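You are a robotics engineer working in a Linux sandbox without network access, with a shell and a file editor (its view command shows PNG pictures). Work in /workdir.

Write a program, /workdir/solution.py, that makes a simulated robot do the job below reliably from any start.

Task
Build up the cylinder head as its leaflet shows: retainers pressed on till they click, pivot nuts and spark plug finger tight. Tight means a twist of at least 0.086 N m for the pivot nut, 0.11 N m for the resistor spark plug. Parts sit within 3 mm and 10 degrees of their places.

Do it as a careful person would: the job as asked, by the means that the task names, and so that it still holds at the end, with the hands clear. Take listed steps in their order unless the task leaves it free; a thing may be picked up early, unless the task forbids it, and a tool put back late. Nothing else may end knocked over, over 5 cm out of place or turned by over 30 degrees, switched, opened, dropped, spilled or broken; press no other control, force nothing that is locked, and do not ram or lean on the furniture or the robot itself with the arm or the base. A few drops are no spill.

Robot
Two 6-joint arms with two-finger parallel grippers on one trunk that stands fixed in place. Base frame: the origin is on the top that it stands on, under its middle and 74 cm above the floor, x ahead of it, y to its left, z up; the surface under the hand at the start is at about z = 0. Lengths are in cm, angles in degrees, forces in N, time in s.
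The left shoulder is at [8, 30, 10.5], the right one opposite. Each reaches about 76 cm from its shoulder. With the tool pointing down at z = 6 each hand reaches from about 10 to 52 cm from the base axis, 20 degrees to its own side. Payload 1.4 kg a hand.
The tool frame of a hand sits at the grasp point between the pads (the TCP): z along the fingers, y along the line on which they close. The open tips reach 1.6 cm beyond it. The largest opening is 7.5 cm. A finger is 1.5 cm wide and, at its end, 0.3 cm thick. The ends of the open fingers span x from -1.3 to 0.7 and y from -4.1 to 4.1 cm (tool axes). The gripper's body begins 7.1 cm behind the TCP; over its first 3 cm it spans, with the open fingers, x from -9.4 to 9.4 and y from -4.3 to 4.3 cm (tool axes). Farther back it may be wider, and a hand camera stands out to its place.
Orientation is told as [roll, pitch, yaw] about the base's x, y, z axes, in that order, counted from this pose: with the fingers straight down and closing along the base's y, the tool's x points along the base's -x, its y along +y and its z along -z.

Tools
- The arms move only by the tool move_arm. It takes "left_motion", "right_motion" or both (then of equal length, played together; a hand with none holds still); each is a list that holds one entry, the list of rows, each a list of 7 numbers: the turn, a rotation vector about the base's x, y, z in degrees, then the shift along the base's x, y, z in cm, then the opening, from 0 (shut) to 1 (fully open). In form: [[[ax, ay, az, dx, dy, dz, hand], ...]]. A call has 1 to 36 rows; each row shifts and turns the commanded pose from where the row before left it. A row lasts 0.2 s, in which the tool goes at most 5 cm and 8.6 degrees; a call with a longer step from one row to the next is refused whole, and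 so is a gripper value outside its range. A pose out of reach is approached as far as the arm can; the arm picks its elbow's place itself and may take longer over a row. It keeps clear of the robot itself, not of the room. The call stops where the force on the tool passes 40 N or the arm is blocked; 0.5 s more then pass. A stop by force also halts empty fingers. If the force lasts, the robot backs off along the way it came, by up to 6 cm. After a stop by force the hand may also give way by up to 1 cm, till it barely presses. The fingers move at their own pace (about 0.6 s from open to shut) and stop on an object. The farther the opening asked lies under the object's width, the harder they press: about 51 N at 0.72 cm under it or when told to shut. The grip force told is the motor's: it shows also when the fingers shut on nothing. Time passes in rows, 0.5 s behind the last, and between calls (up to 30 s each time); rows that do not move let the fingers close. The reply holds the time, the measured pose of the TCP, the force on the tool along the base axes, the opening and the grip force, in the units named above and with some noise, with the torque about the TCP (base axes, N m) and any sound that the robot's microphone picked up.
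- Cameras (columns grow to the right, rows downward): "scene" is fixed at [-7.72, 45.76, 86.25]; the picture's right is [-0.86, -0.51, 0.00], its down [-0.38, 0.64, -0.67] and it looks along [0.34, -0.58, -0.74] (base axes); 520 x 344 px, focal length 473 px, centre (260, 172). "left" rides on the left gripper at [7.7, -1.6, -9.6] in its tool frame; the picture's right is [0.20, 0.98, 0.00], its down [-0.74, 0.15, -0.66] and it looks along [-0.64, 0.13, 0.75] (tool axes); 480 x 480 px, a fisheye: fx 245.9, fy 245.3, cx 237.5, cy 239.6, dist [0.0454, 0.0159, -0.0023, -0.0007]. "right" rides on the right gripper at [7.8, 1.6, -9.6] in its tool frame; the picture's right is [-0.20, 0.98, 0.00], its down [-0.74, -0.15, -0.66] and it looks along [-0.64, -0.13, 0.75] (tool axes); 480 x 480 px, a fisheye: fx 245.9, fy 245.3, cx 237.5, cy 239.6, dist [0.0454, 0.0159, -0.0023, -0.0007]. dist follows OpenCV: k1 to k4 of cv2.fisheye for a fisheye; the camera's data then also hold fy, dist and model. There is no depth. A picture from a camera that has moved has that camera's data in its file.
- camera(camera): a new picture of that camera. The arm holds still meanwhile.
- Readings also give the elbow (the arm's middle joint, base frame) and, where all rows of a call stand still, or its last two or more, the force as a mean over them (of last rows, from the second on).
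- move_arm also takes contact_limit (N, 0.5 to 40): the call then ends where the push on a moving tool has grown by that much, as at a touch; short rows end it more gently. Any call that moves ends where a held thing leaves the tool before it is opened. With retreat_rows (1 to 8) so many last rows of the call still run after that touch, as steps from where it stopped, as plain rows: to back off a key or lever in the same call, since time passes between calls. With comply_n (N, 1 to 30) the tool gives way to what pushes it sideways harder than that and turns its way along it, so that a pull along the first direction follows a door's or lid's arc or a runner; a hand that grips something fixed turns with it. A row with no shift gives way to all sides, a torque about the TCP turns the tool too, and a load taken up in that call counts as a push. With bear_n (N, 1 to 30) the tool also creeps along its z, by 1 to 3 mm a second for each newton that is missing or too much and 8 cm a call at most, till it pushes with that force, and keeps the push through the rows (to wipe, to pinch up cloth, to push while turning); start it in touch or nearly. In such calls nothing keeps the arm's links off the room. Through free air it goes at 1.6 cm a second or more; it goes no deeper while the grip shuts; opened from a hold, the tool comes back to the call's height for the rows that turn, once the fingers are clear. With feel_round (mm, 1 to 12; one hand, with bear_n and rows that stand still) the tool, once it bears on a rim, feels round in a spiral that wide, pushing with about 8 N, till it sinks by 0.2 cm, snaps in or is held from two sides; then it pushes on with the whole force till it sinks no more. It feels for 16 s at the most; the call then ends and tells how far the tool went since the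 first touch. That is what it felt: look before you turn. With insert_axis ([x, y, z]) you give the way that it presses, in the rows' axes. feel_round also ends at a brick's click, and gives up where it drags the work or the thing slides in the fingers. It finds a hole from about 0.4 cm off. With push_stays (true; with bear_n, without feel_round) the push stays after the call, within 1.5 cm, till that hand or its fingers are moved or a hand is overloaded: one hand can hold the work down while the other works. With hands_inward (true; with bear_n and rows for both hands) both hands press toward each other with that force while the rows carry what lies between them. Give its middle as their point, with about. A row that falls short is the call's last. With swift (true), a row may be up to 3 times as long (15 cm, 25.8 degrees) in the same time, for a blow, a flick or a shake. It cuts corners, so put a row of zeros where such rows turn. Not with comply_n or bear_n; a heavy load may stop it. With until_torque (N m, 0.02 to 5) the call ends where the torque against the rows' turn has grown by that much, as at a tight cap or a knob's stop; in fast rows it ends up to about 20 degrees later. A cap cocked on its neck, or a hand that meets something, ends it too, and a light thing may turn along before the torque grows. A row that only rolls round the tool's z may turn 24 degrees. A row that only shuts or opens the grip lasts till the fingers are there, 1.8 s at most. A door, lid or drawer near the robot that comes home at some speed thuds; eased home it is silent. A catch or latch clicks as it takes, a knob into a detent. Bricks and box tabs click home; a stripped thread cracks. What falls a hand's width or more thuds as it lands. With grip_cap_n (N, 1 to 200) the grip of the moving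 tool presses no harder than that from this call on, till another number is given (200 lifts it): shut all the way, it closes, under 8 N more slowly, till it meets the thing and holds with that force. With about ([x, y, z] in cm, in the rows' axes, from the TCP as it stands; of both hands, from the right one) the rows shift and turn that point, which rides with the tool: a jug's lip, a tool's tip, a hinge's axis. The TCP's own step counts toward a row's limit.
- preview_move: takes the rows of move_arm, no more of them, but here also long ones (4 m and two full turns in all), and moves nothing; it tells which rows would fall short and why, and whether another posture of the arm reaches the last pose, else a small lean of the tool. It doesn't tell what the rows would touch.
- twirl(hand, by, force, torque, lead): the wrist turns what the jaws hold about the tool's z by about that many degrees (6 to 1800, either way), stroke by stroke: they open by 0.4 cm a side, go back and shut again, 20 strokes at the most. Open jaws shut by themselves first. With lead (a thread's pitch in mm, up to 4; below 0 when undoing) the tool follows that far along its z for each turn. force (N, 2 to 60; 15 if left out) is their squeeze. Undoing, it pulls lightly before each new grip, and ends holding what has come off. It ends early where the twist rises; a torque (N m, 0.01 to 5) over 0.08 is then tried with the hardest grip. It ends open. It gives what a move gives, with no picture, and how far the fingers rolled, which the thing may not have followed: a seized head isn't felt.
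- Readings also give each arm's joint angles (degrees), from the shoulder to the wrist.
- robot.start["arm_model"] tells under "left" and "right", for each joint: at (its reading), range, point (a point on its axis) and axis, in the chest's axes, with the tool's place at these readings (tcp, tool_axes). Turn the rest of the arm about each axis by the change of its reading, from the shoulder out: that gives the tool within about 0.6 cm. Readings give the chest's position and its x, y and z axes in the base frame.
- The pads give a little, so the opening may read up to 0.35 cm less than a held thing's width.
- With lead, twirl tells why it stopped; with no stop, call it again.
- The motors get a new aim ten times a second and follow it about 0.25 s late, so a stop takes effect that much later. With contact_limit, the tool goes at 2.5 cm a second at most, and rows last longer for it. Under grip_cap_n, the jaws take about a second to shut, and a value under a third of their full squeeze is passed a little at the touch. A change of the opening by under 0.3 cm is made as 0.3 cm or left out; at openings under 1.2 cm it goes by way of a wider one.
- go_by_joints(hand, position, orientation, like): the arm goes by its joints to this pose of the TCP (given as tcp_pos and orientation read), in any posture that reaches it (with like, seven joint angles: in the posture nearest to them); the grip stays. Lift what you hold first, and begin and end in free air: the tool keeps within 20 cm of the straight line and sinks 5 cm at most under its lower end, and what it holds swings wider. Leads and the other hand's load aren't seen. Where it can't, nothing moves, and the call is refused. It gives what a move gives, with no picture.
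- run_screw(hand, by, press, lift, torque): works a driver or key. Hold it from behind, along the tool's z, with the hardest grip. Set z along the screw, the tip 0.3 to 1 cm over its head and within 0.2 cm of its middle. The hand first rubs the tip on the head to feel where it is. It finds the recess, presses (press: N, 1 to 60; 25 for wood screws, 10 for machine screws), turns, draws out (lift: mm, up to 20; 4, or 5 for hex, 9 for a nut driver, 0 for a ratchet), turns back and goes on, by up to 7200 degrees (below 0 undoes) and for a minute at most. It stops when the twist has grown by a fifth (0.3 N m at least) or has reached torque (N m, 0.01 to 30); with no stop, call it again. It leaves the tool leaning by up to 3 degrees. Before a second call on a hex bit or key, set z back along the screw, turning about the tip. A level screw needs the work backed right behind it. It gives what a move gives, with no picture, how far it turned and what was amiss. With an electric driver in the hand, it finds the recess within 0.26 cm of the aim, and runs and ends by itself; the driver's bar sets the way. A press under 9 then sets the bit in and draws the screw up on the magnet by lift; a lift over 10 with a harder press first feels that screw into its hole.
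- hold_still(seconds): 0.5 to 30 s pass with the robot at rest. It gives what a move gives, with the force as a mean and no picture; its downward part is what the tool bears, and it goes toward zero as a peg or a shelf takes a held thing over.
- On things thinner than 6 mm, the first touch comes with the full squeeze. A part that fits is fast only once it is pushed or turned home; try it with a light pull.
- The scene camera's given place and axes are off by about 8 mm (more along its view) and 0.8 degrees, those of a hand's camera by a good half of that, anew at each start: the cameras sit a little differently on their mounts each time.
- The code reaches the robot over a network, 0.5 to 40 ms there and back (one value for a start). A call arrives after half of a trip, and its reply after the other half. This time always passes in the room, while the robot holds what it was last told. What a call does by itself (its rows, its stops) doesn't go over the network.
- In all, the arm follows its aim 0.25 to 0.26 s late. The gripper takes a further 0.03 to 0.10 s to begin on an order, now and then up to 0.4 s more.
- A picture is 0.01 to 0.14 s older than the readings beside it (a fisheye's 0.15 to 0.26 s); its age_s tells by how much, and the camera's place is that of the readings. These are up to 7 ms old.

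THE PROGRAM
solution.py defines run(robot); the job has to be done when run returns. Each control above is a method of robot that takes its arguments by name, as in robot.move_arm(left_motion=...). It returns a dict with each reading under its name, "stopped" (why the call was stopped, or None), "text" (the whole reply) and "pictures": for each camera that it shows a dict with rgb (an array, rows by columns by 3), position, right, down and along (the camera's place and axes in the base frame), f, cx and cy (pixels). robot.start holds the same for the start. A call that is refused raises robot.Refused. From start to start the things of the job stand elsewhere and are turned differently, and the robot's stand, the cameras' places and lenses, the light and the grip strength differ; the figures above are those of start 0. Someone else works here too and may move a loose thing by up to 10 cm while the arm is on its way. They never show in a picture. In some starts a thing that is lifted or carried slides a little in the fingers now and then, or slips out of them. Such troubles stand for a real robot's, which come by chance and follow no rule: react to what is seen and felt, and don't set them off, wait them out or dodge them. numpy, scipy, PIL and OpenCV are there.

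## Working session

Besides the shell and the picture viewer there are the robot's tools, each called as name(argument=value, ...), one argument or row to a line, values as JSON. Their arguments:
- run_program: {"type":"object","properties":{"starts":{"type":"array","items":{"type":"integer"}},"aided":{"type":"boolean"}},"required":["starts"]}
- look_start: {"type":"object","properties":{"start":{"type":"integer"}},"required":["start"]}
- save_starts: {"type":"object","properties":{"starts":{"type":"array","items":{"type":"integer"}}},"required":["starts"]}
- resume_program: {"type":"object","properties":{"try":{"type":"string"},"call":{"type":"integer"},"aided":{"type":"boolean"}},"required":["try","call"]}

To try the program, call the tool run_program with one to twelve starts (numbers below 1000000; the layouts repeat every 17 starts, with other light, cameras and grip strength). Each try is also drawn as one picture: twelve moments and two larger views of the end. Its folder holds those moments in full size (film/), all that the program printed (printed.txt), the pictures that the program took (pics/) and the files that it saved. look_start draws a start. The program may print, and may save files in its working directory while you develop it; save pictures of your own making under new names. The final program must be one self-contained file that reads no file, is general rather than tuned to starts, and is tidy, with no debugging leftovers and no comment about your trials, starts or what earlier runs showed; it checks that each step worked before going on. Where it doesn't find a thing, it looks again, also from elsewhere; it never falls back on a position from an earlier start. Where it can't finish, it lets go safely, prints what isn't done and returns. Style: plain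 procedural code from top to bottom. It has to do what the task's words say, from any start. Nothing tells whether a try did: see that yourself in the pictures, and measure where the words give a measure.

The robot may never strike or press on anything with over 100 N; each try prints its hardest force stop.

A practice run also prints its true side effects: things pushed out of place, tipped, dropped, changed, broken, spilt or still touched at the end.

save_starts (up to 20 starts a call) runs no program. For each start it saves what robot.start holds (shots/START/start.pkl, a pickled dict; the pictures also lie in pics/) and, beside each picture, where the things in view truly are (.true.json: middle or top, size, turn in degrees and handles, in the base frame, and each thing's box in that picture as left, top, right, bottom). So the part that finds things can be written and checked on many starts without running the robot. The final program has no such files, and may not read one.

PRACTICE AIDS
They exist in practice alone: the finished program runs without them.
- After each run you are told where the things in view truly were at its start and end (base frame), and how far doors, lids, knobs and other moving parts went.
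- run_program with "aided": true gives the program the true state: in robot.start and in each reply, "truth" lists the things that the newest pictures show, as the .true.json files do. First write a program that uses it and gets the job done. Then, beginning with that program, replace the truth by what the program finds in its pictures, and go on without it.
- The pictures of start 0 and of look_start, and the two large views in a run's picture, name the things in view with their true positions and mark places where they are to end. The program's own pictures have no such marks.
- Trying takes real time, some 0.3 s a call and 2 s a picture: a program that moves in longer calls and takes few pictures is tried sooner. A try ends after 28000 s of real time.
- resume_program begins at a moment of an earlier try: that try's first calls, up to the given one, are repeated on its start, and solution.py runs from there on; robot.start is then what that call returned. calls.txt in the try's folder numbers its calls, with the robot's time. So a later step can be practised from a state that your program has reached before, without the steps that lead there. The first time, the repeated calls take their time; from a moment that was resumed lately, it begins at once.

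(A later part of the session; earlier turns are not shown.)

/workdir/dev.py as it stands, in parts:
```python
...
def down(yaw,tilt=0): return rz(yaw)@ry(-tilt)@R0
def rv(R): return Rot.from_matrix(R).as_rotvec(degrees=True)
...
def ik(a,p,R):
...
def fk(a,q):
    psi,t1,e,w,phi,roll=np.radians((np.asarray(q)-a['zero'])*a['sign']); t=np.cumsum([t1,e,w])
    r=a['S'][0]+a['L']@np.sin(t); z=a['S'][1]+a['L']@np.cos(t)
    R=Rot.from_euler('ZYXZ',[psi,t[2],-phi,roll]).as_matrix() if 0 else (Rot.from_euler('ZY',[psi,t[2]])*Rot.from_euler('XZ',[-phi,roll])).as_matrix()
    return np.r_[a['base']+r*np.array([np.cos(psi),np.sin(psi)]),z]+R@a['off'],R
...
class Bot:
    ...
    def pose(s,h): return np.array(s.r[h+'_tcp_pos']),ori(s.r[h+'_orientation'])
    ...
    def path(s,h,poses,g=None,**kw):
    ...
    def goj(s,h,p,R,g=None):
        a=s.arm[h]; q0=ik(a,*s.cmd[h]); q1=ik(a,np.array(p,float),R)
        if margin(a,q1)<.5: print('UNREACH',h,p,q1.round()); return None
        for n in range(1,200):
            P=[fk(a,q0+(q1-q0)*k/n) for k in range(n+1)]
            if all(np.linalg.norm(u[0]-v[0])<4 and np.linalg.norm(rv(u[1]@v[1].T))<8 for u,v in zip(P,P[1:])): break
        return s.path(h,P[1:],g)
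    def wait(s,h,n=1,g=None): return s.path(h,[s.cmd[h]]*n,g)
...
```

View /workdir/start0/pics/000_scene.png

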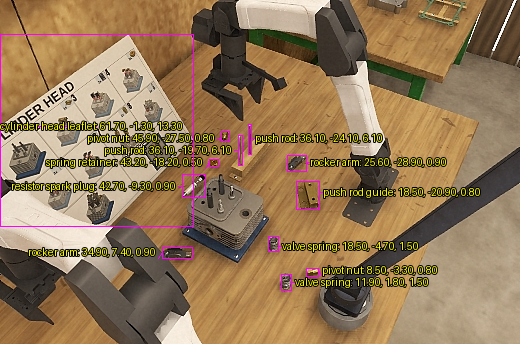

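```bash
cd /workdir && ls runs runs/*/ | head -80; python3 -c "
import json
d=json.load(open('shots/0/pics/000_scene.true.json')) if 0 else None
import glob; print(glob.glob('shots/0/*'),glob.glob('shots/0/pics/*'))
"; cat ba_fing.py | head -20; cat mont.py; cat kin.py | head -20
```

```text
runs:
002_start1
003_start0
004_start1
005_start0
005_start6
006_start16

runs/002_start1/:
pics

runs/003_start0/:
calls.txt
film
film.png
pics
printed.txt
solution.py

runs/004_start1/:
calls.txt
data.pkl
film
film.png
pics
printed.txt
solution.py

runs/005_start0/:
calls.txt
data.pkl
film
film.png
pics
printed.txt
solution.py

runs/005_start6/:
calls.txt
data.pkl
film
film.png
pics
printed.txt
solution.py

runs/006_start16/:
calls.txt
data.pkl
film
film.png
pics
printed.txt
solution.py
['shots/0/start.pkl', 'shots/0/pics'] ['shots/0/pics/000_scene.png', 'shots/0/pics/000_left.json', 'shots/0/pics/000_left.png', 'shots/0/pics/000_scene.json', 'shots/0/pics/000_scene.true.json', 'shots/0/pics/000_right.true.json', 'shots/0/pics/000_right.png', 'shots/0/pics/000_left.true.json', 'shots/0/pics/000_right.json']
from ba import *
MOUNT=dict(right=np.array([[-0.2031, -0.7384, -0.6431, 7.7953], [0.9792, -0.1532, -0.1334, 1.6287], [-0.0, -0.6567, 0.7541, -9.7121], [0.0, 0.0, 0.0, 1.0]]),
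left=np.array([[0.2027, -0.7385, -0.6431, 7.8366], [0.9792, 0.1531, 0.1328, -1.605], [0.0004, -0.6566, 0.7542, -9.6422], [0.0, 0.0, 0.0, 1.0]]))
for h in MOUNT: U,_,V=np.linalg.svd(MOUNT[h][:3,:3]); MOUNT[h][:3,:3]=U@V
def build(q,w):
    g=type('G',(),q); S=[]
    def sec(z,xf,xb,yi,yo,yb): return np.array([[xf,yi,z],[xf,yo,z],[xb,yi,z],[xb,yb,z]])
    A=sec(g.z0,g.xf0,g.xb0,g.yi0,g.yo0,g.yo0); B=sec(g.z1,g.xf1,g.xb1,g.yi1,g.yo1,g.yb1); C=sec(g.z2,g.xf2,g.xb2,g.yi2,g.yo2,g.yb2)
    for s in (1,-1):
        for P in (np.r_[A,B],np.r_[B,C]): S.append(((P+[0,w/2,0])*[1,s,1],DARK,NONE))
        S.append(((box(-6,.9,.1,2.6,-7.4,g.z2+.3)+[0,w/2,0])*[1,s,1],NONE,NONE))
    S.append((box(-9.4,.6,-4.6,4.6,-10.,-6.6),NONE,NONE))
    S.append((cyl(g.mr,-17,-9.8,g.mx,n=40),DARK,NONE))
    return model(S)
par=dict(z0=1.5,xf0=.7,xb0=-.3,yi0=0,yo0=.15,z1=-1.1,xf1=.7,xb1=-1.9,yi1=.05,yo1=.67,yb1=.5,z2=-5.1,xf2=.7,xb2=-4.6,yi2=.25,yo2=2.35,yb2=1.5,mr=2.85,mx=-4.4)
sd=dict(z2=0,mx=.01,yb1=0,yb2=0)
if __name__=='__main__':
    G=[]
    for s in range(17):
        d=pickle.load(open(f'shots/{s}/start.pkl','rb'))
import sys, numpy as np
from PIL import Image, ImageDraw
def mont(files, out, cols=3, scale=1.0, labels=None):
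    ims=[Image.open(f).convert('RGB') if isinstance(f,str) else Image.fromarray(f) for f in files]
    ims=[i.resize((int(i.width*scale),int(i.height*scale)),Image.LANCZOS) for i in ims]
    w=max(i.width for i in ims);h=max(i.height for i in ims)
    rows=(len(ims)+cols-1)//cols
    M=Image.new('RGB',(w*cols,h*rows))
    for k,i in enumerate(ims):
        M.paste(i,((k%cols)*w,(k//cols)*h))
        l=labels[k] if labels else (files[k][-34:] if isinstance(files[k],str) else str(k))
        ImageDraw.Draw(M).text(((k%cols)*w+3,(k//cols)*h+3),l,fill=(255,255,0))
    M.save(out)
if __name__=='__main__':
    mont(sys.argv[4:],sys.argv[1],int(sys.argv[2]),float(sys.argv[3]))
import numpy as np, pickle
from scipy.spatial.transform import Rotation as Rot
from scipy.optimize import least_squares
d=pickle.load(open('/workdir/shots/0/start.pkl','rb'))
AM=d['arm_model']
def fk(h,q):
    m=AM[h]; R=np.eye(3); t=np.zeros(3)
    for i in range(7):
        a=np.array(m['axis'][i])
        if not a.any(): continue
        Ri=Rot.from_rotvec(a/np.linalg.norm(a)*np.radians(q[i]-m['at'][i])).as_matrix(); p=np.array(m['point'][i])
        t=t+R@(p-Ri@p); R=R@Ri
    return R@np.array(m['tcp'])+t+[0,0,10.5], R@np.array(m['tool_axes']).T
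R0=np.diag([-1.,1,-1])
def ik(h,p,R,q0=None):
    m=AM[h]; idx=[0,1,3,4,5,6]
    lo=np.array(m['range'])[idx,0];hi=np.array(m['range'])[idx,1]
    q0=np.array(m['at'] if q0 is None else q0,float)
    def f(x):
        q=np.zeros(7);q[idx]=x
```

```bash
cd /workdir && cat > solution.py <<'EOF'
import sys; sys.path.insert(0,'/workdir')
from dev import *
def run(robot):
    b=Bot(robot); h='left'; a=b.arm[h]; rng=np.random.default_rng(0); out=[]
    for p,R in (([30,22,17],down(-20,20)),([36,10,19],down(0,25)),([22,35,8],down(30,0))):
        b.goj(h,[28,25,20],down(0,20)); b.goj(h,p,R); q0=ik(a,*b.cmd[h]); b.wait(h,2)
        seq=list(np.r_[np.arange(0,1.6,.15),np.arange(1.5,-1.6,-.15),np.arange(-1.5,.1,.3)])
        for s in seq:
            q=q0+s*np.array([1,1,-1,1,1,1]); b.path(h,[fk(a,q)]); out.append((q,b.q(h),b.r['time_s'],b.r[h+'_force'],b.r[h+'_wrist_torque']))
        for k in range(3):
            b.r=robot.hold_still(seconds=2); out.append((q,b.q(h),b.r['time_s'],b.r[h+'_force'],b.r[h+'_wrist_torque']))
        for k in range(20):
            q=q0+rng.uniform(-1.5,1.5,6); b.path(h,[fk(a,q)]); out.append((q,b.q(h),b.r['time_s'],b.r[h+'_force'],b.r[h+'_wrist_torque']))
    print(b.r['text']); print({k:v for k,v in b.r.items() if k not in('text','pictures')})
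    pickle.dump(out,open('o.pkl','wb'))
EOF
python3 -c "
import json
print(json.load(open('shots/0/pics/000_scene.true.json')))"
```

```text
{'time_s': 0.0, 'things': [{'name': 'push rod guide', 'centre': [18.5, -20.9, 0.8], 'size': [6.6, 4.0, 1.6], 'yaw': 128.0, 'tilt': 0, 'foot_top_z': [0.0, 1.7], 'box': [296, 181, 319, 209]}, {'name': 'valve spring', 'centre': [11.9, 1.8, 1.5], 'size': [2.1, 2.1, 3.0], 'yaw': 93.0, 'tilt': 0, 'foot_top_z': [0.0, 3.0], 'box': [281, 274, 291, 290]}, {'name': 'push rod', 'centre': [36.1, -19.7, 6.1], 'size': [0.6, 0.6, 11.5], 'yaw': -90.0, 'tilt': 2, 'foot_top_z': [0.4, 11.9], 'box': [238, 135, 242, 165]}, {'name': 'rocker arm', 'centre': [34.9, 7.4, 0.9], 'size': [1.9, 6.2, 1.7], 'yaw': -61.0, 'tilt': 0, 'foot_top_z': [0.0, 1.7], 'box': [162, 247, 192, 258]}, {'name': 'valve spring', 'centre': [18.5, -4.7, 1.5], 'size': [2.1, 2.1, 3.0], 'yaw': -126.0, 'tilt': 0, 'foot_top_z': [0.0, 3.0], 'box': [268, 236, 278, 251]}, {'name': 'push rod', 'centre': [36.1, -24.1, 6.1], 'size': [0.6, 0.6, 11.5], 'yaw': -90.0, 'tilt': 2, 'foot_top_z': [0.4, 11.9], 'box': [248, 124, 251, 154]}, {'name': 'rocker arm', 'centre': [25.6, -28.9, 0.9], 'size': [1.9, 6.2, 1.7], 'yaw': -12.0, 'tilt': 0, 'foot_top_z': [0.0, 1.7], 'box': [287, 155, 306, 171]}, {'name': 'spring retainer', 'centre': [43.2, -18.2, 0.5], 'size': [2.2, 2.2, 0.9], 'yaw': 29.0, 'tilt': 0, 'foot_top_z': [0.0, 0.9], 'box': [209, 159, 218, 166]}, {'name': 'pivot nut', 'centre': [8.5, -3.3, 0.8], 'size': [1.7, 1.5, 2.3], 'yaw': 129.0, 'tilt': 90, 'foot_top_z': [0.0, 1.5], 'box': [306, 268, 318, 276]}, {'name': 'spring retainer', 'centre': [37.0, 14.4, 0.5], 'size': [2.2, 2.2, 0.9], 'yaw': -1.0, 'tilt': 0, 'foot_top_z': [0.0, 0.9]}, {'name': 'pivot nut', 'centre': [45.9, -27.5, 0.8], 'size': [1.7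, 1.5, 2.3], 'yaw': 19.0, 'tilt': 90, 'foot_top_z': [0.0, 1.5], 'box': [221, 131, 229, 141]}, {'name': 'resistor spark plug', 'centre': [42.7, -9.3, 0.9], 'size': [2.2, 2.0, 7.3], 'yaw': -6.0, 'tilt': 91, 'foot_top_z': [-0.6, 2.4], 'box': [182, 174, 205, 197]}, {'name': 'cylinder head leaflet', 'centre': [61.7, -1.3, 13.3], 'size': [42.0, 19.3, 26.5], 'yaw': -89.0, 'tilt': 0, 'foot_top_z': [0.0, 26.5], 'box': [0, 34, 193, 226]}]}
```

run_program(
  starts=[1],
  aided=true,
)

```text
start 1: the program ran to its end; ended at 159 s after 192 calls; force stops 0; side effects: none; picture: runs/007_start1/film.png
truly, at the start (base frame, cm): push rod guide middle [26.9, 3.1, 0.8], turned 12.0 degrees; valve spring middle [38.3, 35.2, 1.5], turned 62.0 degrees; push rod middle [41.1, 0.3, 6.1], turned -90.0 degrees; rocker arm middle [27.1, -20.9, 0.9], turned -8.0 degrees; valve spring middle [21.6, 8.5, 1.5], turned 169.0 degrees; push rod middle [41.1, -4.1, 6.1], turned -90.0 degrees; rocker arm middle [49.3, -2.1, 0.9], turned 144.0 degrees; spring retainer middle [39.2, 30.5, 0.5], turned -66.0 degrees; pivot nut middle [46.9, -9.3, 0.8], turned 4.0 degrees; spring retainer middle [47.7, 10.2, 0.5], turned -22.0 degrees; pivot nut middle [36.6, -21.7, 0.8], turned -42.0 degrees; resistor spark plug middle [48.8, 18.3, 0.9], turned -171.0 degrees; cylinder head leaflet middle [65.0, 20.7, 13.3], turned -90.0 degrees
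truly, at the end (base frame, cm): push rod guide middle [26.9, 3.1, 0.8], turned 12.0 degrees; valve spring middle [38.3, 35.2, 1.5], turned 62.0 degrees; push rod middle [41.1, 0.3, 6.1], turned -90.0 degrees; rocker arm middle [27.1, -20.9, 0.9], turned -8.0 degrees; valve spring middle [21.6, 8.5, 1.5], turned 169.0 degrees; push rod middle [41.1, -4.1, 6.1], turned -90.0 degrees; rocker arm middle [49.3, -2.1, 0.9], turned 144.0 degrees; spring retainer middle [39.2, 30.5, 0.5], turned -66.0 degrees; pivot nut middle [46.9, -9.3, 0.8], turned 4.0 degrees; spring retainer middle [47.7, 10.2, 0.5], turned -22.0 degrees; pivot nut middle [36.6, -21.7, 0.8], turned -42.0 degrees; resistor spark plug middle [48.8, 18.3, 0.9], turned -171.0 degrees
chest position: [-0.01, -0.01, 10.5]
chest axes: [[1.0, 0.0, 0.0], [0.0, 1.0, 0.0], [0.0, 0.0, 1.0]]
{'stopped': None, 'time_s': 158.5, 'left_tcp_pos': [21.18, 34.96, 7.96], 'left_orientation': [-0.1, 1.8, 30.6], 'left_force': [2.5, 0.0, -0.7], 'left_wrist_torque': [0.01, 0.07, 0.01], 'left_grip_width': 7.5, 'left_grasp_force': 0.1, 'left_joint angles': [-21.1, -12.7, 0.0, 126.5, 67.9, 89.6, 9.5], 'left_elbow': [2.4, 28.59, 36.29], 'right_tcp_pos': [39.68, -29.5, 11.89], 'right_orientation': [0.6, 1.8, 1.1], 'right_force': [0.7, 0.5, -0.6], 'right_wrist_torque': [0.0, -0.01, -0.03], 'right_grip_width': 7.5, 'right_grasp_force': 0.0, 'right_joint angles': [0.6, 26.3, 0.0, 73.9, 81.7, 89.4, -0.5], 'right_elbow': [19.69, -29.9, 34.21], "left joints allow a turn about the tool's z of": [140.0, -120.0], 'chest position': [-0.01, -0.01, 10.5], 'chest axes': [[1.0, 0.0, 0.0], [0.0, 1.0, 0.0], [0.0, 0.0, 1.0]], 'truth': [{'name': 'push rod guide', 'centre': [26.9, 3.1, 0.8], 'size': [6.6, 4.0, 1.6], 'yaw': 12.0, 'tilt': 0, 'foot_top_z':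 [0.0, 1.7]}, {'name': 'valve spring', 'centre': [38.3, 35.2, 1.5], 'size': [2.1, 2.1, 3.0], 'yaw': 62.0, 'tilt': 0, 'foot_top_z': [0.0, 3.0]}, {'name': 'push rod', 'centre': [41.1, 0.3, 6.1], 'size': [0.6, 0.6, 11.5], 'yaw': -90.0, 'tilt': 2, 'foot_top_z': [0.4, 11.9]}, {'name': 'rocker arm', 'centre': [27.1, -20.9, 0.9], 'size': [1.9, 6.2, 1.7], 'yaw': -8.0, 'tilt': 0, 'foot_top_z': [0.0, 1.7]}, {'name': 'valve spring', 'centre': [21.6, 8.5, 1.5], 'size': [2.1, 2.1, 3.0], 'yaw': 169.0, 'tilt': 0, 'foot_top_z': [0.0, 3.0]}, {'name': 'push rod', 'centre': [41.1, -4.1, 6.1], 'size': [0.6, 0.6, 11.5], 'yaw': -90.0, 'tilt': 2, 'foot_top_z': [0.4, 11.9]}, {'name': 'rocker arm', 'centre': [49.3, -2.1, 0.9], 'size': [1.9, 6.2, 1.7], 'yaw': 144.0, 'tilt': 0, 'foot_top_z': [0.0, 1.7]}, {'name': 'spring retainer', 'centre': [39.2, 30.5, 0.5], 'size': [2.2, 2.2, 0.9], 'yaw': -66.0, 'tilt': 0, 'foot_top_z': [0.0, 0.9]}, {'name': 'pivot nut', 'centre': [46.9, -9.3, 0.8], 'size': [1.7, 1.5, 2.3], 'yaw': 4.0, 'tilt': 90, 'foot_top_z': [0.0, 1.5]}, {'name': 'spring retainer', 'centre': [47.7, 10.2, 0.5], 'size': [2.2, 2.2, 0.9], 'yaw': -22.0, 'tilt': 0, 'foot_top_z': [0.0, 0.9]}, {'name': 'pivot nut', 'centre': [36.6, -21.7, 0.8], 'size': [1.7, 1.5, 2.3], 'yaw': -42.0, 'tilt': 90, 'foot_top_z': [0.0, 1.5]}, {'name': 'resistor spark plug', 'centre': [48.8, 18.3, 0.9], 'size': [2.2, 2.0, 7.3], 'yaw': -171.0, 'tilt': 92, 'foot_top_z': [-0.1, 2.0]}]}
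```

```bash
cd /workdir && python3 -c "
import pickle,numpy as np
np.set_printoptions(precision=2,suppress=True,linewidth=170)
o=pickle.load(open('runs/007_start1/o.pkl','rb'))
n=len(o)//3
for k in range(n,2*n):
    c,q,t,f,m=o[k]; print(round(t,1),c-o[n][0],q-o[n][0],c-q,f)
"
```

```text
57.1 [0. 0. 0. 0. 0. 0.] [-0.47 -0.28  0.32  0.37 -0.67 -0.42] [ 0.47  0.28 -0.32 -0.37  0.67  0.42] [-1.4, 1.8, -1.9]
57.8 [ 0.15  0.15 -0.15  0.15  0.15  0.15] [-0.43 -0.28  0.32  0.38 -0.65 -0.37] [ 0.58  0.43 -0.47 -0.23  0.8   0.52] [-1.5, 1.4, -1.2]
58.5 [ 0.3  0.3 -0.3  0.3  0.3  0.3] [-0.34 -0.26  0.3   0.34 -0.71 -0.3 ] [ 0.64  0.56 -0.6  -0.04  1.01  0.6 ] [-2.0, 2.3, -0.8]
59.2 [ 0.45  0.45 -0.45  0.45  0.45  0.45] [-0.23 -0.12 -0.15  0.45 -0.64 -0.26] [ 0.68  0.57 -0.3   0.    1.09  0.71] [0.0, 1.9, -1.6]
59.9 [ 0.6  0.6 -0.6  0.6  0.6  0.6] [ 0.32  0.43 -0.55  0.58  0.12  0.23] [ 0.28  0.17 -0.05  0.02  0.48  0.37] [-1.4, 1.0, -1.7]
60.6 [ 0.75  0.75 -0.75  0.75  0.75  0.75] [ 0.34  0.68 -0.92  0.73  0.16  0.34] [0.41 0.07 0.17 0.02 0.59 0.41] [-1.0, 2.2, -1.7]
61.4 [ 0.9  0.9 -0.9  0.9  0.9  0.9] [ 0.44  0.58 -0.81  0.74  0.2   0.44] [ 0.46  0.32 -0.09  0.16  0.7   0.46] [-0.9, 1.9, -0.6]
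62.1 [ 1.05  1.05 -1.05  1.05  1.05  1.05] [ 0.6   0.53 -0.78  0.68  0.26  0.65] [ 0.45  0.52 -0.27  0.37  0.79  0.4 ] [-0.8, 2.1, -1.1]
62.8 [ 1.2  1.2 -1.2  1.2  1.2  1.2] [ 0.8   0.77 -0.91  0.74  0.32  0.78] [ 0.4   0.43 -0.29  0.46  0.88  0.42] [-1.4, 1.5, -2.1]
63.5 [ 1.35  1.35 -1.35  1.35  1.35  1.35] [ 0.9   0.97 -1.21  1.01  0.55  1.01] [ 0.45  0.38 -0.14  0.34  0.8   0.34] [-1.4, 2.0, -0.5]
64.2 [ 1.5  1.5 -1.5  1.5  1.5  1.5] [ 0.99  1.05 -1.41  1.14  0.55  1.01] [ 0.51  0.45 -0.09  0.36  0.95  0.49] [-0.8, 1.5, -1.4]
64.9 [ 1.5  1.5 -1.5  1.5  1.5  1.5] [ 1.    1.06 -1.43  1.15  0.55  1.02] [ 0.5   0.44 -0.07  0.35  0.95  0.48] [-0.8, 1.2, -0.3]
65.7 [ 1.35  1.35 -1.35  1.35  1.35  1.35] [ 1.    1.06 -1.43  1.15  0.55  1.02] [0.35 0.29 0.08 0.2  0.8  0.33] [-0.8, 1.1, -0.9]
66.4 [ 1.2  1.2 -1.2  1.2  1.2  1.2] [ 0.99  1.08 -1.45  1.15  0.55  1.01] [0.21 0.12 0.25 0.05 0.65 0.19] [-0.4, 1.6, -0.6]
67.1 [ 1.05  1.05 -1.05  1.05  1.05  1.05] [ 0.98  1.07 -1.47  1.16  0.55  0.99] [ 0.07 -0.02  0.42 -0.11  0.5   0.06] [0.0, 1.3, -1.0]
67.8 [ 0.9  0.9 -0.9  0.9  0.9  0.9] [ 0.96  1.07 -1.47  1.16  0.54  0.97] [-0.06 -0.17  0.57 -0.26  0.36 -0.07] [0.4, 0.3, 0.0]
68.5 [ 0.75  0.75 -0.75  0.75  0.75  0.75] [ 0.9   1.16 -1.4   1.07  0.63  1.03] [-0.15 -0.41  0.65 -0.32  0.12 -0.28] [0.7, -1.0, 0.8]
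69.2 [ 0.6  0.6 -0.6  0.6  0.6  0.6] [ 0.73  1.01 -1.21  0.95  0.53  0.94] [-0.13 -0.41  0.61 -0.35  0.07 -0.34] [0.7, -1.7, 0.6]
69.9 [ 0.45  0.45 -0.45  0.45  0.45  0.45] [ 0.71  1.07 -1.28  1.02  0.6   0.94] [-0.26 -0.62  0.83 -0.57 -0.15 -0.49] [0.6, -0.9, -0.2]
70.7 [ 0.3  0.3 -0.3  0.3  0.3  0.3] [ 0.71  1.07 -1.28  1.02  0.6   0.94] [-0.41 -0.77  0.98 -0.72 -0.3  -0.64] [0.3, -0.8, 0.3]
71.4 [ 0.15  0.15 -0.15  0.15  0.15  0.15] [ 0.59  1.06 -1.12  0.78  0.48  0.81] [-0.44 -0.91  0.97 -0.63 -0.33 -0.66] [0.0, -0.3, 0.6]
72.1 [0. 0. 0. 0. 0. 0.] [ 0.48  1.11 -1.21  0.88  0.56  0.81] [-0.48 -1.11  1.21 -0.88 -0.56 -0.81] [1.5, -0.2, 0.1]
72.8 [-0.15 -0.15  0.15 -0.15 -0.15 -0.15] [ 0.31  1.06 -1.07  0.7   0.45  0.27] [-0.46 -1.21  1.22 -0.85 -0.6  -0.42] [0.9, -1.4, 1.7]
73.5 [-0.3 -0.3  0.3 -0.3 -0.3 -0.3] [-0.11  0.69 -0.44  0.17  0.08  0.1 ] [-0.19 -0.99  0.74 -0.47 -0.38 -0.4 ] [1.7, -2.6, 1.1]
74.2 [-0.45 -0.45  0.45 -0.45 -0.45 -0.45] [-0.18  0.66 -0.49  0.24  0.05  0.03] [-0.27 -1.11  0.94 -0.69 -0.5  -0.48] [1.7, -1.5, 1.1]
74.9 [-0.6 -0.6  0.6 -0.6 -0.6 -0.6] [-0.24  0.7  -0.57  0.32  0.12 -0.02] [-0.36 -1.3   1.17 -0.92 -0.72 -0.58] [0.6, -1.3, 1.2]
75.7 [-0.75 -0.75  0.75 -0.75 -0.75 -0.75] [-0.48  0.26 -0.15  0.03 -0.33 -0.4 ] [-0.27 -1.01  0.9  -0.78 -0.42 -0.35] [2.4, -2.1, 2.4]
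76.4 [-0.9 -0.9  0.9 -0.9 -0.9 -0.9] [-0.62  0.34 -0.24  0.09 -0.44 -0.51] [-0.28 -1.24  1.14 -0.99 -0.46 -0.39] [1.4, -1.9, 1.3]
77.1 [-1.05 -1.05  1.05 -1.05 -1.05 -1.05] [-0.62  0.34 -0.24  0.09 -0.44 -0.51] [-0.43 -1.39  1.29 -1.14 -0.61 -0.54] [0.8, -1.7, 0.7]
77.8 [-1.2 -1.2  1.2 -1.2 -1.2 -1.2] [-0.9  -0.52  0.66 -0.75 -0.9  -0.97] [-0.3  -0.68  0.54 -0.45 -0.3  -0.23] [0.4, 0.0, 0.5]
78.5 [-1.35 -1.35  1.35 -1.35 -1.35 -1.35] [-0.9  -0.52  0.63 -0.73 -0.9  -0.97] [-0.45 -0.83  0.72 -0.62 -0.45 -0.38] [0.8, -1.1, -0.3]
79.2 [-1.5 -1.5  1.5 -1.5 -1.5 -1.5] [-1.35 -1.02  1.13 -1.08 -1.46 -1.18] [-0.15 -0.48  0.37 -0.42 -0.04 -0.32] [1.7, -1.6, 1.3]
80.0 [-1.5 -1.5  1.5 -1.5 -1.5 -1.5] [-1.35 -0.9   0.98 -0.92 -1.43 -1.15] [-0.15 -0.6   0.52 -0.58 -0.07 -0.35] [1.1, -2.2, 1.1]
80.7 [-1.2 -1.2  1.2 -1.2 -1.2 -1.2] [-1.28 -0.98  1.12 -1.05 -1.35 -1.11] [ 0.08 -0.22  0.08 -0.15  0.15 -0.09] [0.4, -0.4, 1.3]
81.4 [-0.9 -0.9  0.9 -0.9 -0.9 -0.9] [-1.07 -0.97  1.1  -0.94 -1.22 -1.17] [ 0.17  0.07 -0.2   0.04  0.32  0.27] [-0.6, 0.9, -1.2]
82.1 [-0.6 -0.6  0.6 -0.6 -0.6 -0.6] [-0.92 -0.87  0.97 -0.86 -1.13 -0.93] [ 0.32  0.27 -0.37  0.26  0.53  0.33] [-0.7, 0.6, -0.9]
82.8 [-0.3 -0.3  0.3 -0.3 -0.3 -0.3] [-0.66 -0.62  0.4  -0.2  -0.8  -0.52] [ 0.36  0.32 -0.1  -0.1   0.5   0.22] [-1.5, 1.7, -1.6]
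83.5 [0. 0. 0. 0. 0. 0.] [-0.46 -0.48  0.27 -0.17 -0.73 -0.33] [ 0.46  0.48 -0.27  0.17  0.73  0.33] [-1.3, 1.3, -1.4]
86.0 [0. 0. 0. 0. 0. 0.] [-0.48 -0.52  0.3  -0.22 -0.82 -0.37] [ 0.48  0.52 -0.3   0.22  0.82  0.37] [-0.4, 1.3, -0.5]
88.5 [0. 0. 0. 0. 0. 0.] [-0.46 -0.5   0.26 -0.21 -0.85 -0.44] [ 0.46  0.5  -0.26  0.21  0.85  0.44] [-1.1, 0.9, -0.4]
91.1 [0. 0. 0. 0. 0. 0.] [-0.45 -0.49  0.24 -0.21 -0.85 -0.43] [ 0.45  0.49 -0.24  0.21  0.85  0.43] [0.3, 1.6, -0.6]
91.8 [-0.47 -0.21  1.4   0.19 -0.72 -0.77] [-0.65 -0.54  1.34 -0.28 -0.86 -0.83] [0.19 0.33 0.06 0.46 0.14 0.06] [0.1, 1.0, 0.0]
92.5 [ 1.16 -0.82 -1.13 -0.64  0.26  0.16] [ 0.7  -0.55 -0.52 -0.28 -0.33 -0.35] [ 0.47 -0.28 -0.61 -0.35  0.59  0.51] [0.5, -1.2, -0.1]
93.2 [ 0.93  0.18 -0.63 -0.26  0.95  0.38] [ 0.51 -0.51 -0.46 -0.36  0.24 -0.16] [ 0.42  0.69 -0.18  0.1   0.71  0.54] [-0.7, 0.9, -0.4]
93.9 [ 1.38 -0.39  0.16  0.28  1.04 -1.06] [ 1.01 -0.63  0.32 -0.35  0.67 -0.79] [ 0.36  0.24 -0.16  0.64  0.38 -0.28] [0.5, -0.8, 0.1]
94.6 [-0.28  1.23 -1.37  0.97 -0.25  0.99] [-0.06  0.16 -0.22  0.41 -0.03  0.67] [-0.22  1.07 -1.15  0.56 -0.23  0.32] [-2.5, 1.7, -1.7]
95.4 [-1.47 -0.4  -1.26  0.46 -0.68  0.61] [-1.21  0.31 -0.96  0.58 -0.27  0.7 ] [-0.26 -0.71 -0.31 -0.12 -0.41 -0.09] [-0.7, 0.7, -1.4]
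96.1 [ 1.33 -1.12  1.09 -1.32 -0.36 -0.21] [ 1.24 -0.62  0.77 -0.93 -0.23  0.2 ] [ 0.09 -0.5   0.33 -0.39 -0.13 -0.41] [1.2, -1.1, 0.4]
96.8 [-0.03  1.43  0.83 -0.57 -0.69  1.09] [ 0.14  0.45  0.74 -0.88 -0.61  0.66] [-0.17  0.98  0.09  0.3  -0.08  0.43] [-0.4, -0.1, 0.1]
97.5 [ 1.14  0.03 -0.47  1.48 -0.55 -0.95] [ 0.67  0.36  0.61  0.91 -0.49 -0.68] [ 0.48 -0.33 -1.08  0.58 -0.06 -0.28] [-1.5, 1.2, -1.6]
98.2 [1.14 0.94 0.5  1.38 1.28 0.74] [0.77 0.34 0.74 0.83 0.61 0.36] [ 0.37  0.59 -0.24  0.54  0.67  0.39] [-0.3, 0.7, -0.6]
98.9 [ 1.08 -0.76 -1.08  0.51  0.64 -1.  ] [ 0.84  0.18 -0.63  0.83  0.58 -0.77] [ 0.24 -0.94 -0.45 -0.32  0.06 -0.23] [2.5, -2.0, 1.9]
99.7 [-0.31  1.23  0.18  0.24 -0.92  0.08] [ 0.03  0.28 -0.22  0.45 -0.52 -0.21] [-0.35  0.95  0.4  -0.21 -0.4   0.28] [-0.4, 0.3, 1.4]
100.4 [ 0.07 -1.23  1.45  0.21 -1.48  0.82] [ 0.19 -0.27  1.06  0.22 -1.05  0.42] [-0.12 -0.96  0.38 -0.   -0.43  0.39] [1.6, -0.2, 0.1]
101.1 [ 1.43  0.27 -0.54 -0.94  0.52 -0.91] [ 1.27 -0.21  0.3  -0.72  0.17 -0.37] [ 0.17  0.48 -0.84 -0.22  0.35 -0.54] [-0.6, 0.4, -0.7]
101.8 [ 0.23  0.31  1.39 -1.28 -0.    0.73] [ 0.74 -0.1   0.91 -1.01  0.24  0.34] [-0.5   0.41  0.48 -0.27 -0.24  0.39] [0.7, -1.3, 1.7]
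102.5 [-0.97 -0.34 -1.31  0.68 -1.24 -0.31] [-0.8  -0.11 -1.07  0.73 -0.84 -0.2 ] [-0.17 -0.22 -0.24 -0.05 -0.4  -0.12] [-1.5, 0.6, -0.9]
103.2 [ 1.12 -0.08  1.24  0.8   1.25 -1.12] [ 0.77 -0.14  0.5   0.85  0.72 -0.91] [ 0.35  0.05  0.74 -0.05  0.53 -0.21] [-0.8, 2.1, -0.7]
103.9 [-1.28 -1.29  1.11  0.4  -0.01 -1.01] [-1.03 -0.19  0.52  0.78  0.19 -0.94] [-0.24 -1.1   0.59 -0.37 -0.2  -0.07] [1.6, -3.1, 1.8]
104.7 [ 0.52 -0.55  0.63 -0.12  0.02  0.87] [ 0.24 -0.11  0.44  0.56  0.19  0.53] [ 0.28 -0.44  0.2  -0.68 -0.17  0.34] [-1.5, 0.6, -1.1]
105.4 [-1.22  0.24 -0.91  0.92 -0.03  1.47] [-0.88 -0.09 -0.16  0.55  0.08  1.  ] [-0.34  0.33 -0.75  0.37 -0.11  0.47] [-0.7, 0.2, -1.7]
```

```bash
cd /workdir && cat > solution.py <<'EOF'
import sys; sys.path.insert(0,'/workdir')
from dev import *
np.set_printoptions(precision=2,suppress=True,linewidth=170)
def run(robot):
    b=Bot(robot); h='left'; a=b.arm[h]; rng=np.random.default_rng(0); out=[]
    for p,R in (([36,10,19],down(0,25)),([24,35,8],down(30,0))):
        p=np.array(p,float)
        b.goj(h,[28,25,20],down(0,20)); b.goj(h,p,R); q0=ik(a,p,R); b.wait(h,2)
        d=ik(a,p+[0,0,1],R)-q0; print('d',d); sg=np.sign(d)
        for name,amp,prof in (('fast',2.5,[.5,1,1,.5,0]),('slow',2.5,[.5,1,1,.8,.6,.4,.2,0]),('ease',2.5,[.5,1,1,.6,.3,.15,.05,0]),('small',2,[1,1,0]),('big',4,[.5,1,1,.66,.33,0]),('dither',2,[1,1,-.8,-.8,.65,.65,-.5,-.5,.4,.4,-.3,-.3,.2,.2,-.1,-.1,0])):
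            E=[];X=[]
            for k in range(8):
                q=q0+rng.uniform(-.5,.5,6)
                b.path(h,[fk(a,q+sg*amp*s*np.array([.6,1,1,1,.8,.8])) for s in prof]); E.append(q-b.q(h)); c=fk(a,q); X.append(np.r_[c[0]-b.pose(h)[0],rv(c[1]@b.pose(h)[1].T)])
            print(name,np.mean(E,0),np.std(E,0),'xyz',np.mean(X,0),np.std(X,0))
EOF
```

```text
(no output)
```

run_program(
  starts=[1,2],
  aided=true,
)

```text
start 1: the program ran to its end; ended at 208 s after 102 calls; force stops 0; side effects: none; picture: runs/008_start1/film.png
truly, at the start (base frame, cm): push rod guide middle [26.9, 3.1, 0.8], turned 12.0 degrees; valve spring middle [38.3, 35.2, 1.5], turned 62.0 degrees; push rod middle [41.1, 0.3, 6.1], turned -90.0 degrees; rocker arm middle [27.1, -20.9, 0.9], turned -8.0 degrees; valve spring middle [21.6, 8.5, 1.5], turned 169.0 degrees; push rod middle [41.1, -4.1, 6.1], turned -90.0 degrees; rocker arm middle [49.3, -2.1, 0.9], turned 144.0 degrees; spring retainer middle [39.2, 30.5, 0.5], turned -66.0 degrees; pivot nut middle [46.9, -9.3, 0.8], turned 4.0 degrees; spring retainer middle [47.7, 10.2, 0.5], turned -22.0 degrees; pivot nut middle [36.6, -21.7, 0.8], turned -42.0 degrees; resistor spark plug middle [48.8, 18.3, 0.9], turned -171.0 degrees; cylinder head leaflet middle [65.0, 20.7, 13.3], turned -90.0 degrees
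truly, at the end (base frame, cm): push rod guide middle [26.9, 3.1, 0.8], turned 12.0 degrees; valve spring middle [38.3, 35.2, 1.5], turned 62.0 degrees; push rod middle [41.1, 0.3, 6.1], turned -90.0 degrees; rocker arm middle [27.1, -20.9, 0.9], turned -8.0 degrees; valve spring middle [21.6, 8.5, 1.5], turned 169.0 degrees; push rod middle [41.1, -4.1, 6.1], turned -90.0 degrees; rocker arm middle [49.3, -2.1, 0.9], turned 144.0 degrees; spring retainer middle [39.2, 30.5, 0.5], turned -66.0 degrees; pivot nut middle [46.9, -9.3, 0.8], turned 4.0 degrees; spring retainer middle [47.7, 10.2, 0.5], turned -22.0 degrees; pivot nut middle [36.6, -21.7, 0.8], turned -42.0 degrees; resistor spark plug middle [48.8, 18.3, 0.9], turned -171.0 degrees; cylinder head leaflet middle [65.0, 20.7, 13.3], turned -90.0 degrees
d [ 0.    0.66 -3.15  2.49  0.    0.  ]
fast [ 0.13 -0.95  0.57 -0.58  0.16  0.16] [0.13 0.21 0.3  0.25 0.2  0.12] xyz [-0.08 -0.    0.32 -0.52 -0.86  0.06] [0.03 0.05 0.06 0.17 0.2  0.12]
slow [ 0.25 -0.93  0.51 -0.51  0.15  0.2 ] [0.14 0.08 0.19 0.13 0.18 0.13] xyz [-0.13 -0.06  0.34 -0.53 -0.83 -0.02] [0.07 0.07 0.06 0.15 0.15 0.16]
ease [ 0.41 -1.01  0.56 -0.47  0.3   0.41] [0.17 0.17 0.27 0.23 0.13 0.19] xyz [-0.19 -0.1   0.37 -0.5  -0.91  0.06] [0.05 0.1  0.03 0.15 0.13 0.12]
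small [ 0.43 -0.95  0.43 -0.19  0.2   0.44] [0.21 0.18 0.29 0.19 0.21 0.13] xyz [-0.27 -0.1   0.37 -0.45 -0.69  0.04] [0.06 0.09 0.13 0.13 0.2  0.23]
big [ 0.42 -0.85  0.43 -0.3   0.26  0.48] [0.17 0.17 0.2  0.15 0.08 0.16] xyz [-0.21 -0.11  0.32 -0.43 -0.73  0.11] [0.06 0.08 0.06 0.11 0.14 0.18]
dither [ 0.54 -0.13 -0.32  0.38  0.29  0.53] [0.09 0.12 0.21 0.13 0.1  0.07] xyz [-0.2  -0.21  0.22 -0.05 -0.23  0.04] [0.05 0.08 0.09 0.12 0.16 0.12]
d [ 0.   -0.37 -1.99  2.36  0.    0.  ]
fast [ 0.44 -0.18  0.78 -0.2  -0.09  0.43] [0.19 0.2  0.1  0.16 0.2  0.22] xyz [-0.22 -0.29 -0.24 -0.22  0.35 -0.02] [0.07 0.07 0.07 0.17 0.17 0.14]
slow [ 0.43 -0.17  0.81 -0.16  0.12  0.4 ] [0.09 0.09 0.09 0.12 0.2  0.11] xyz [-0.27 -0.24 -0.25 -0.04  0.49 -0.03] [0.03 0.07 0.04 0.2  0.07 0.1 ]
ease [ 0.54 -0.14  0.86 -0.29  0.16  0.57] [0.1  0.12 0.15 0.14 0.21 0.13] xyz [-0.23 -0.26 -0.29  0.01  0.46  0.03] [0.04 0.03 0.06 0.2  0.13 0.17]
small [ 0.64 -0.12  0.87 -0.23  0.18  0.66] [0.19 0.3  0.25 0.14 0.19 0.14] xyz [-0.25 -0.3  -0.3   0.01  0.55  0.02] [0.09 0.06 0.06 0.16 0.16 0.22]
big [ 0.7  -0.13  0.87 -0.3   0.2   0.78] [0.11 0.16 0.16 0.11 0.2  0.15] xyz [-0.21 -0.31 -0.3   0.05  0.48  0.08] [0.05 0.08 0.05 0.18 0.11 0.12]
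dither [ 0.73 -0.53  0.36  0.04  0.16  0.87] [0.11 0.06 0.14 0.19 0.17 0.13] xyz [-0.08 -0.3   0.03  0.2  -0.07  0.14] [0.08 0.04 0.05 0.15 0.18 0.12]

start 2: the program ran to its end; ended at 212 s after 102 calls; force stops 0; side effects: none; picture: runs/008_start2/film.png
truly, at the start (base frame, cm): push rod guide middle [19.4, 1.0, 0.8], turned -97.0 degrees; valve spring middle [41.3, 31.9, 1.5], turned -130.0 degrees; push rod middle [41.1, -9.7, 6.1], turned -90.0 degrees; rocker arm middle [54.4, -15.9, 0.9], turned -11.0 degrees; valve spring middle [47.4, 3.1, 1.5], turned -11.0 degrees; push rod middle [41.1, -14.1, 6.1], turned -90.0 degrees; rocker arm middle [22.3, 16.6, 0.9], turned -42.0 degrees; spring retainer middle [34.7, 20.8, 0.5], turned -170.0 degrees; pivot nut middle [36.6, -4.4, 0.8], turned 9.0 degrees; spring retainer middle [41.1, 18.3, 0.5], turned 123.0 degrees; pivot nut middle [49.6, -4.2, 0.8], turned 124.0 degrees; resistor spark plug middle [24.2, -3.5, 0.9], turned 33.0 degrees; cylinder head leaflet middle [65.4, 13.9, 13.3], turned -82.0 degrees
truly, at the end (base frame, cm): push rod guide middle [19.4, 1.0, 0.8], turned -97.0 degrees; valve spring middle [41.3, 31.9, 1.5], turned -130.0 degrees; push rod middle [41.1, -9.7, 6.1], turned -90.0 degrees; rocker arm middle [54.4, -15.9, 0.9], turned -11.0 degrees; valve spring middle [47.4, 3.1, 1.5], turned -11.0 degrees; push rod middle [41.1, -14.1, 6.1], turned -90.0 degrees; rocker arm middle [22.3, 16.6, 0.9], turned -42.0 degrees; spring retainer middle [34.7, 20.8, 0.5], turned -170.0 degrees; pivot nut middle [36.6, -4.4, 0.8], turned 9.0 degrees; spring retainer middle [41.1, 18.3, 0.5], turned 123.0 degrees; pivot nut middle [49.6, -4.2, 0.8],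 turned 124.0 degrees; resistor spark plug middle [24.2, -3.5, 0.9], turned 33.0 degrees
d [ 0.    0.66 -3.15  2.49  0.    0.  ]
fast [ 0.07 -0.85  0.44 -0.59  0.14  0.01] [0.13 0.17 0.26 0.19 0.13 0.18] xyz [-0.01  0.01  0.33 -0.49 -0.88 -0.01] [0.04 0.06 0.08 0.15 0.12 0.18]
slow [ 0.18 -0.92  0.61 -0.58  0.16  0.14] [0.17 0.09 0.16 0.15 0.17 0.2 ] xyz [-0.1  -0.02  0.29 -0.47 -0.81  0.01] [0.05 0.08 0.06 0.08 0.12 0.16]
ease [ 0.36 -0.9   0.42 -0.42  0.31  0.13] [0.19 0.11 0.15 0.14 0.15 0.24] xyz [-0.14 -0.08  0.37 -0.36 -0.9  -0.14] [0.08 0.08 0.03 0.13 0.1  0.16]
small [ 0.42 -0.77  0.33 -0.17  0.27  0.34] [0.13 0.1  0.25 0.19 0.12 0.2 ] xyz [-0.22 -0.1   0.31 -0.3  -0.65 -0.02] [0.05 0.06 0.09 0.14 0.13 0.27]
big [ 0.39 -0.71  0.35 -0.29  0.27  0.38] [0.16 0.22 0.3  0.22 0.16 0.23] xyz [-0.17 -0.12  0.28 -0.34 -0.68  0.05] [0.05 0.07 0.03 0.25 0.11 0.23]
dither [ 0.58 -0.04 -0.35  0.32  0.36  0.41] [0.09 0.13 0.22 0.2  0.1  0.13] xyz [-0.17 -0.23  0.18  0.06 -0.25 -0.08] [0.05 0.09 0.06 0.15 0.1  0.14]
d [ 0.   -0.37 -1.99  2.36  0.    0.  ]
fast [ 0.56 -0.06  0.91 -0.33  0.11  0.45] [0.19 0.16 0.19 0.11 0.16 0.16] xyz [-0.24 -0.27 -0.34 -0.06  0.53 -0.11] [0.05 0.09 0.07 0.16 0.13 0.17]
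slow [ 0.51 -0.15  0.84 -0.25  0.09  0.35] [0.08 0.13 0.11 0.11 0.14 0.15] xyz [-0.24 -0.26 -0.28 -0.06  0.45 -0.15] [0.02 0.05 0.06 0.14 0.15 0.16]
ease [ 0.57 -0.14  0.88 -0.33  0.06  0.53] [0.09 0.19 0.13 0.12 0.11 0.13] xyz [-0.21 -0.29 -0.3  -0.07  0.41 -0.05] [0.04 0.06 0.05 0.08 0.21 0.14]
small [ 0.71  0.    1.15 -0.41  0.14  0.71] [0.18 0.2  0.14 0.14 0.19 0.16] xyz [-0.3  -0.36 -0.45 -0.11  0.75 -0.01] [0.03 0.07 0.06 0.19 0.14 0.21]
big [ 0.73 -0.14  1.01 -0.39  0.2   0.72] [0.08 0.15 0.13 0.11 0.16 0.16] xyz [-0.24 -0.33 -0.35  0.03  0.52 -0.01] [0.04 0.04 0.03 0.13 0.18 0.13]
dither [ 0.76 -0.64  0.37  0.11  0.19  0.8 ] [0.12 0.13 0.19 0.17 0.12 0.12] xyz [-0.11 -0.3   0.06  0.24 -0.09  0.04] [0.09 0.05 0.07 0.11 0.16 0.12]
```

```bash
cd /workdir && cat runs/008*/printed.txt
```

```text
d [ 0.    0.66 -3.15  2.49  0.    0.  ]
fast [ 0.13 -0.95  0.57 -0.58  0.16  0.16] [0.13 0.21 0.3  0.25 0.2  0.12] xyz [-0.08 -0.    0.32 -0.52 -0.86  0.06] [0.03 0.05 0.06 0.17 0.2  0.12]
slow [ 0.25 -0.93  0.51 -0.51  0.15  0.2 ] [0.14 0.08 0.19 0.13 0.18 0.13] xyz [-0.13 -0.06  0.34 -0.53 -0.83 -0.02] [0.07 0.07 0.06 0.15 0.15 0.16]
ease [ 0.41 -1.01  0.56 -0.47  0.3   0.41] [0.17 0.17 0.27 0.23 0.13 0.19] xyz [-0.19 -0.1   0.37 -0.5  -0.91  0.06] [0.05 0.1  0.03 0.15 0.13 0.12]
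small [ 0.43 -0.95  0.43 -0.19  0.2   0.44] [0.21 0.18 0.29 0.19 0.21 0.13] xyz [-0.27 -0.1   0.37 -0.45 -0.69  0.04] [0.06 0.09 0.13 0.13 0.2  0.23]
big [ 0.42 -0.85  0.43 -0.3   0.26  0.48] [0.17 0.17 0.2  0.15 0.08 0.16] xyz [-0.21 -0.11  0.32 -0.43 -0.73  0.11] [0.06 0.08 0.06 0.11 0.14 0.18]
dither [ 0.54 -0.13 -0.32  0.38  0.29  0.53] [0.09 0.12 0.21 0.13 0.1  0.07] xyz [-0.2  -0.21  0.22 -0.05 -0.23  0.04] [0.05 0.08 0.09 0.12 0.16 0.12]
d [ 0.   -0.37 -1.99  2.36  0.    0.  ]
fast [ 0.44 -0.18  0.78 -0.2  -0.09  0.43] [0.19 0.2  0.1  0.16 0.2  0.22] xyz [-0.22 -0.29 -0.24 -0.22  0.35 -0.02] [0.07 0.07 0.07 0.17 0.17 0.14]
slow [ 0.43 -0.17  0.81 -0.16  0.12  0.4 ] [0.09 0.09 0.09 0.12 0.2  0.11] xyz [-0.27 -0.24 -0.25 -0.04  0.49 -0.03] [0.03 0.07 0.04 0.2  0.07 0.1 ]
ease [ 0.54 -0.14  0.86 -0.29  0.16  0.57] [0.1  0.12 0.15 0.14 0.21 0.13] xyz [-0.23 -0.26 -0.29  0.01  0.46  0.03] [0.04 0.03 0.06 0.2  0.13 0.17]
small [ 0.64 -0.12  0.87 -0.23  0.18  0.66] [0.19 0.3  0.25 0.14 0.19 0.14] xyz [-0.25 -0.3  -0.3   0.01  0.55  0.02] [0.09 0.06 0.06 0.16 0.16 0.22]
big [ 0.7  -0.13  0.87 -0.3   0.2   0.78] [0.11 0.16 0.16 0.11 0.2  0.15] xyz [-0.21 -0.31 -0.3   0.05  0.48  0.08] [0.05 0.08 0.05 0.18 0.11 0.12]
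dither [ 0.73 -0.53  0.36  0.04  0.16  0.87] [0.11 0.06 0.14 0.19 0.17 0.13] xyz [-0.08 -0.3   0.03  0.2  -0.07  0.14] [0.08 0.04 0.05 0.15 0.18 0.12]
d [ 0.    0.66 -3.15  2.49  0.    0.  ]
fast [ 0.07 -0.85  0.44 -0.59  0.14  0.01] [0.13 0.17 0.26 0.19 0.13 0.18] xyz [-0.01  0.01  0.33 -0.49 -0.88 -0.01] [0.04 0.06 0.08 0.15 0.12 0.18]
slow [ 0.18 -0.92  0.61 -0.58  0.16  0.14] [0.17 0.09 0.16 0.15 0.17 0.2 ] xyz [-0.1  -0.02  0.29 -0.47 -0.81  0.01] [0.05 0.08 0.06 0.08 0.12 0.16]
ease [ 0.36 -0.9   0.42 -0.42  0.31  0.13] [0.19 0.11 0.15 0.14 0.15 0.24] xyz [-0.14 -0.08  0.37 -0.36 -0.9  -0.14] [0.08 0.08 0.03 0.13 0.1  0.16]
small [ 0.42 -0.77  0.33 -0.17  0.27  0.34] [0.13 0.1  0.25 0.19 0.12 0.2 ] xyz [-0.22 -0.1   0.31 -0.3  -0.65 -0.02] [0.05 0.06 0.09 0.14 0.13 0.27]
big [ 0.39 -0.71  0.35 -0.29  0.27  0.38] [0.16 0.22 0.3  0.22 0.16 0.23] xyz [-0.17 -0.12  0.28 -0.34 -0.68  0.05] [0.05 0.07 0.03 0.25 0.11 0.23]
dither [ 0.58 -0.04 -0.35  0.32  0.36  0.41] [0.09 0.13 0.22 0.2  0.1  0.13] xyz [-0.17 -0.23  0.18  0.06 -0.25 -0.08] [0.05 0.09 0.06 0.15 0.1  0.14]
d [ 0.   -0.37 -1.99  2.36  0.    0.  ]
fast [ 0.56 -0.06  0.91 -0.33  0.11  0.45] [0.19 0.16 0.19 0.11 0.16 0.16] xyz [-0.24 -0.27 -0.34 -0.06  0.53 -0.11] [0.05 0.09 0.07 0.16 0.13 0.17]
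slow [ 0.51 -0.15  0.84 -0.25  0.09  0.35] [0.08 0.13 0.11 0.11 0.14 0.15] xyz [-0.24 -0.26 -0.28 -0.06  0.45 -0.15] [0.02 0.05 0.06 0.14 0.15 0.16]
ease [ 0.57 -0.14  0.88 -0.33  0.06  0.53] [0.09 0.19 0.13 0.12 0.11 0.13] xyz [-0.21 -0.29 -0.3  -0.07  0.41 -0.05] [0.04 0.06 0.05 0.08 0.21 0.14]
small [ 0.71  0.    1.15 -0.41  0.14  0.71] [0.18 0.2  0.14 0.14 0.19 0.16] xyz [-0.3  -0.36 -0.45 -0.11  0.75 -0.01] [0.03 0.07 0.06 0.19 0.14 0.21]
big [ 0.73 -0.14  1.01 -0.39  0.2   0.72] [0.08 0.15 0.13 0.11 0.16 0.16] xyz [-0.24 -0.33 -0.35  0.03  0.52 -0.01] [0.04 0.04 0.03 0.13 0.18 0.13]
dither [ 0.76 -0.64  0.37  0.11  0.19  0.8 ] [0.12 0.13 0.19 0.17 0.12 0.12] xyz [-0.11 -0.3   0.06  0.24 -0.09  0.04] [0.09 0.05 0.07 0.11 0.16 0.12]
```

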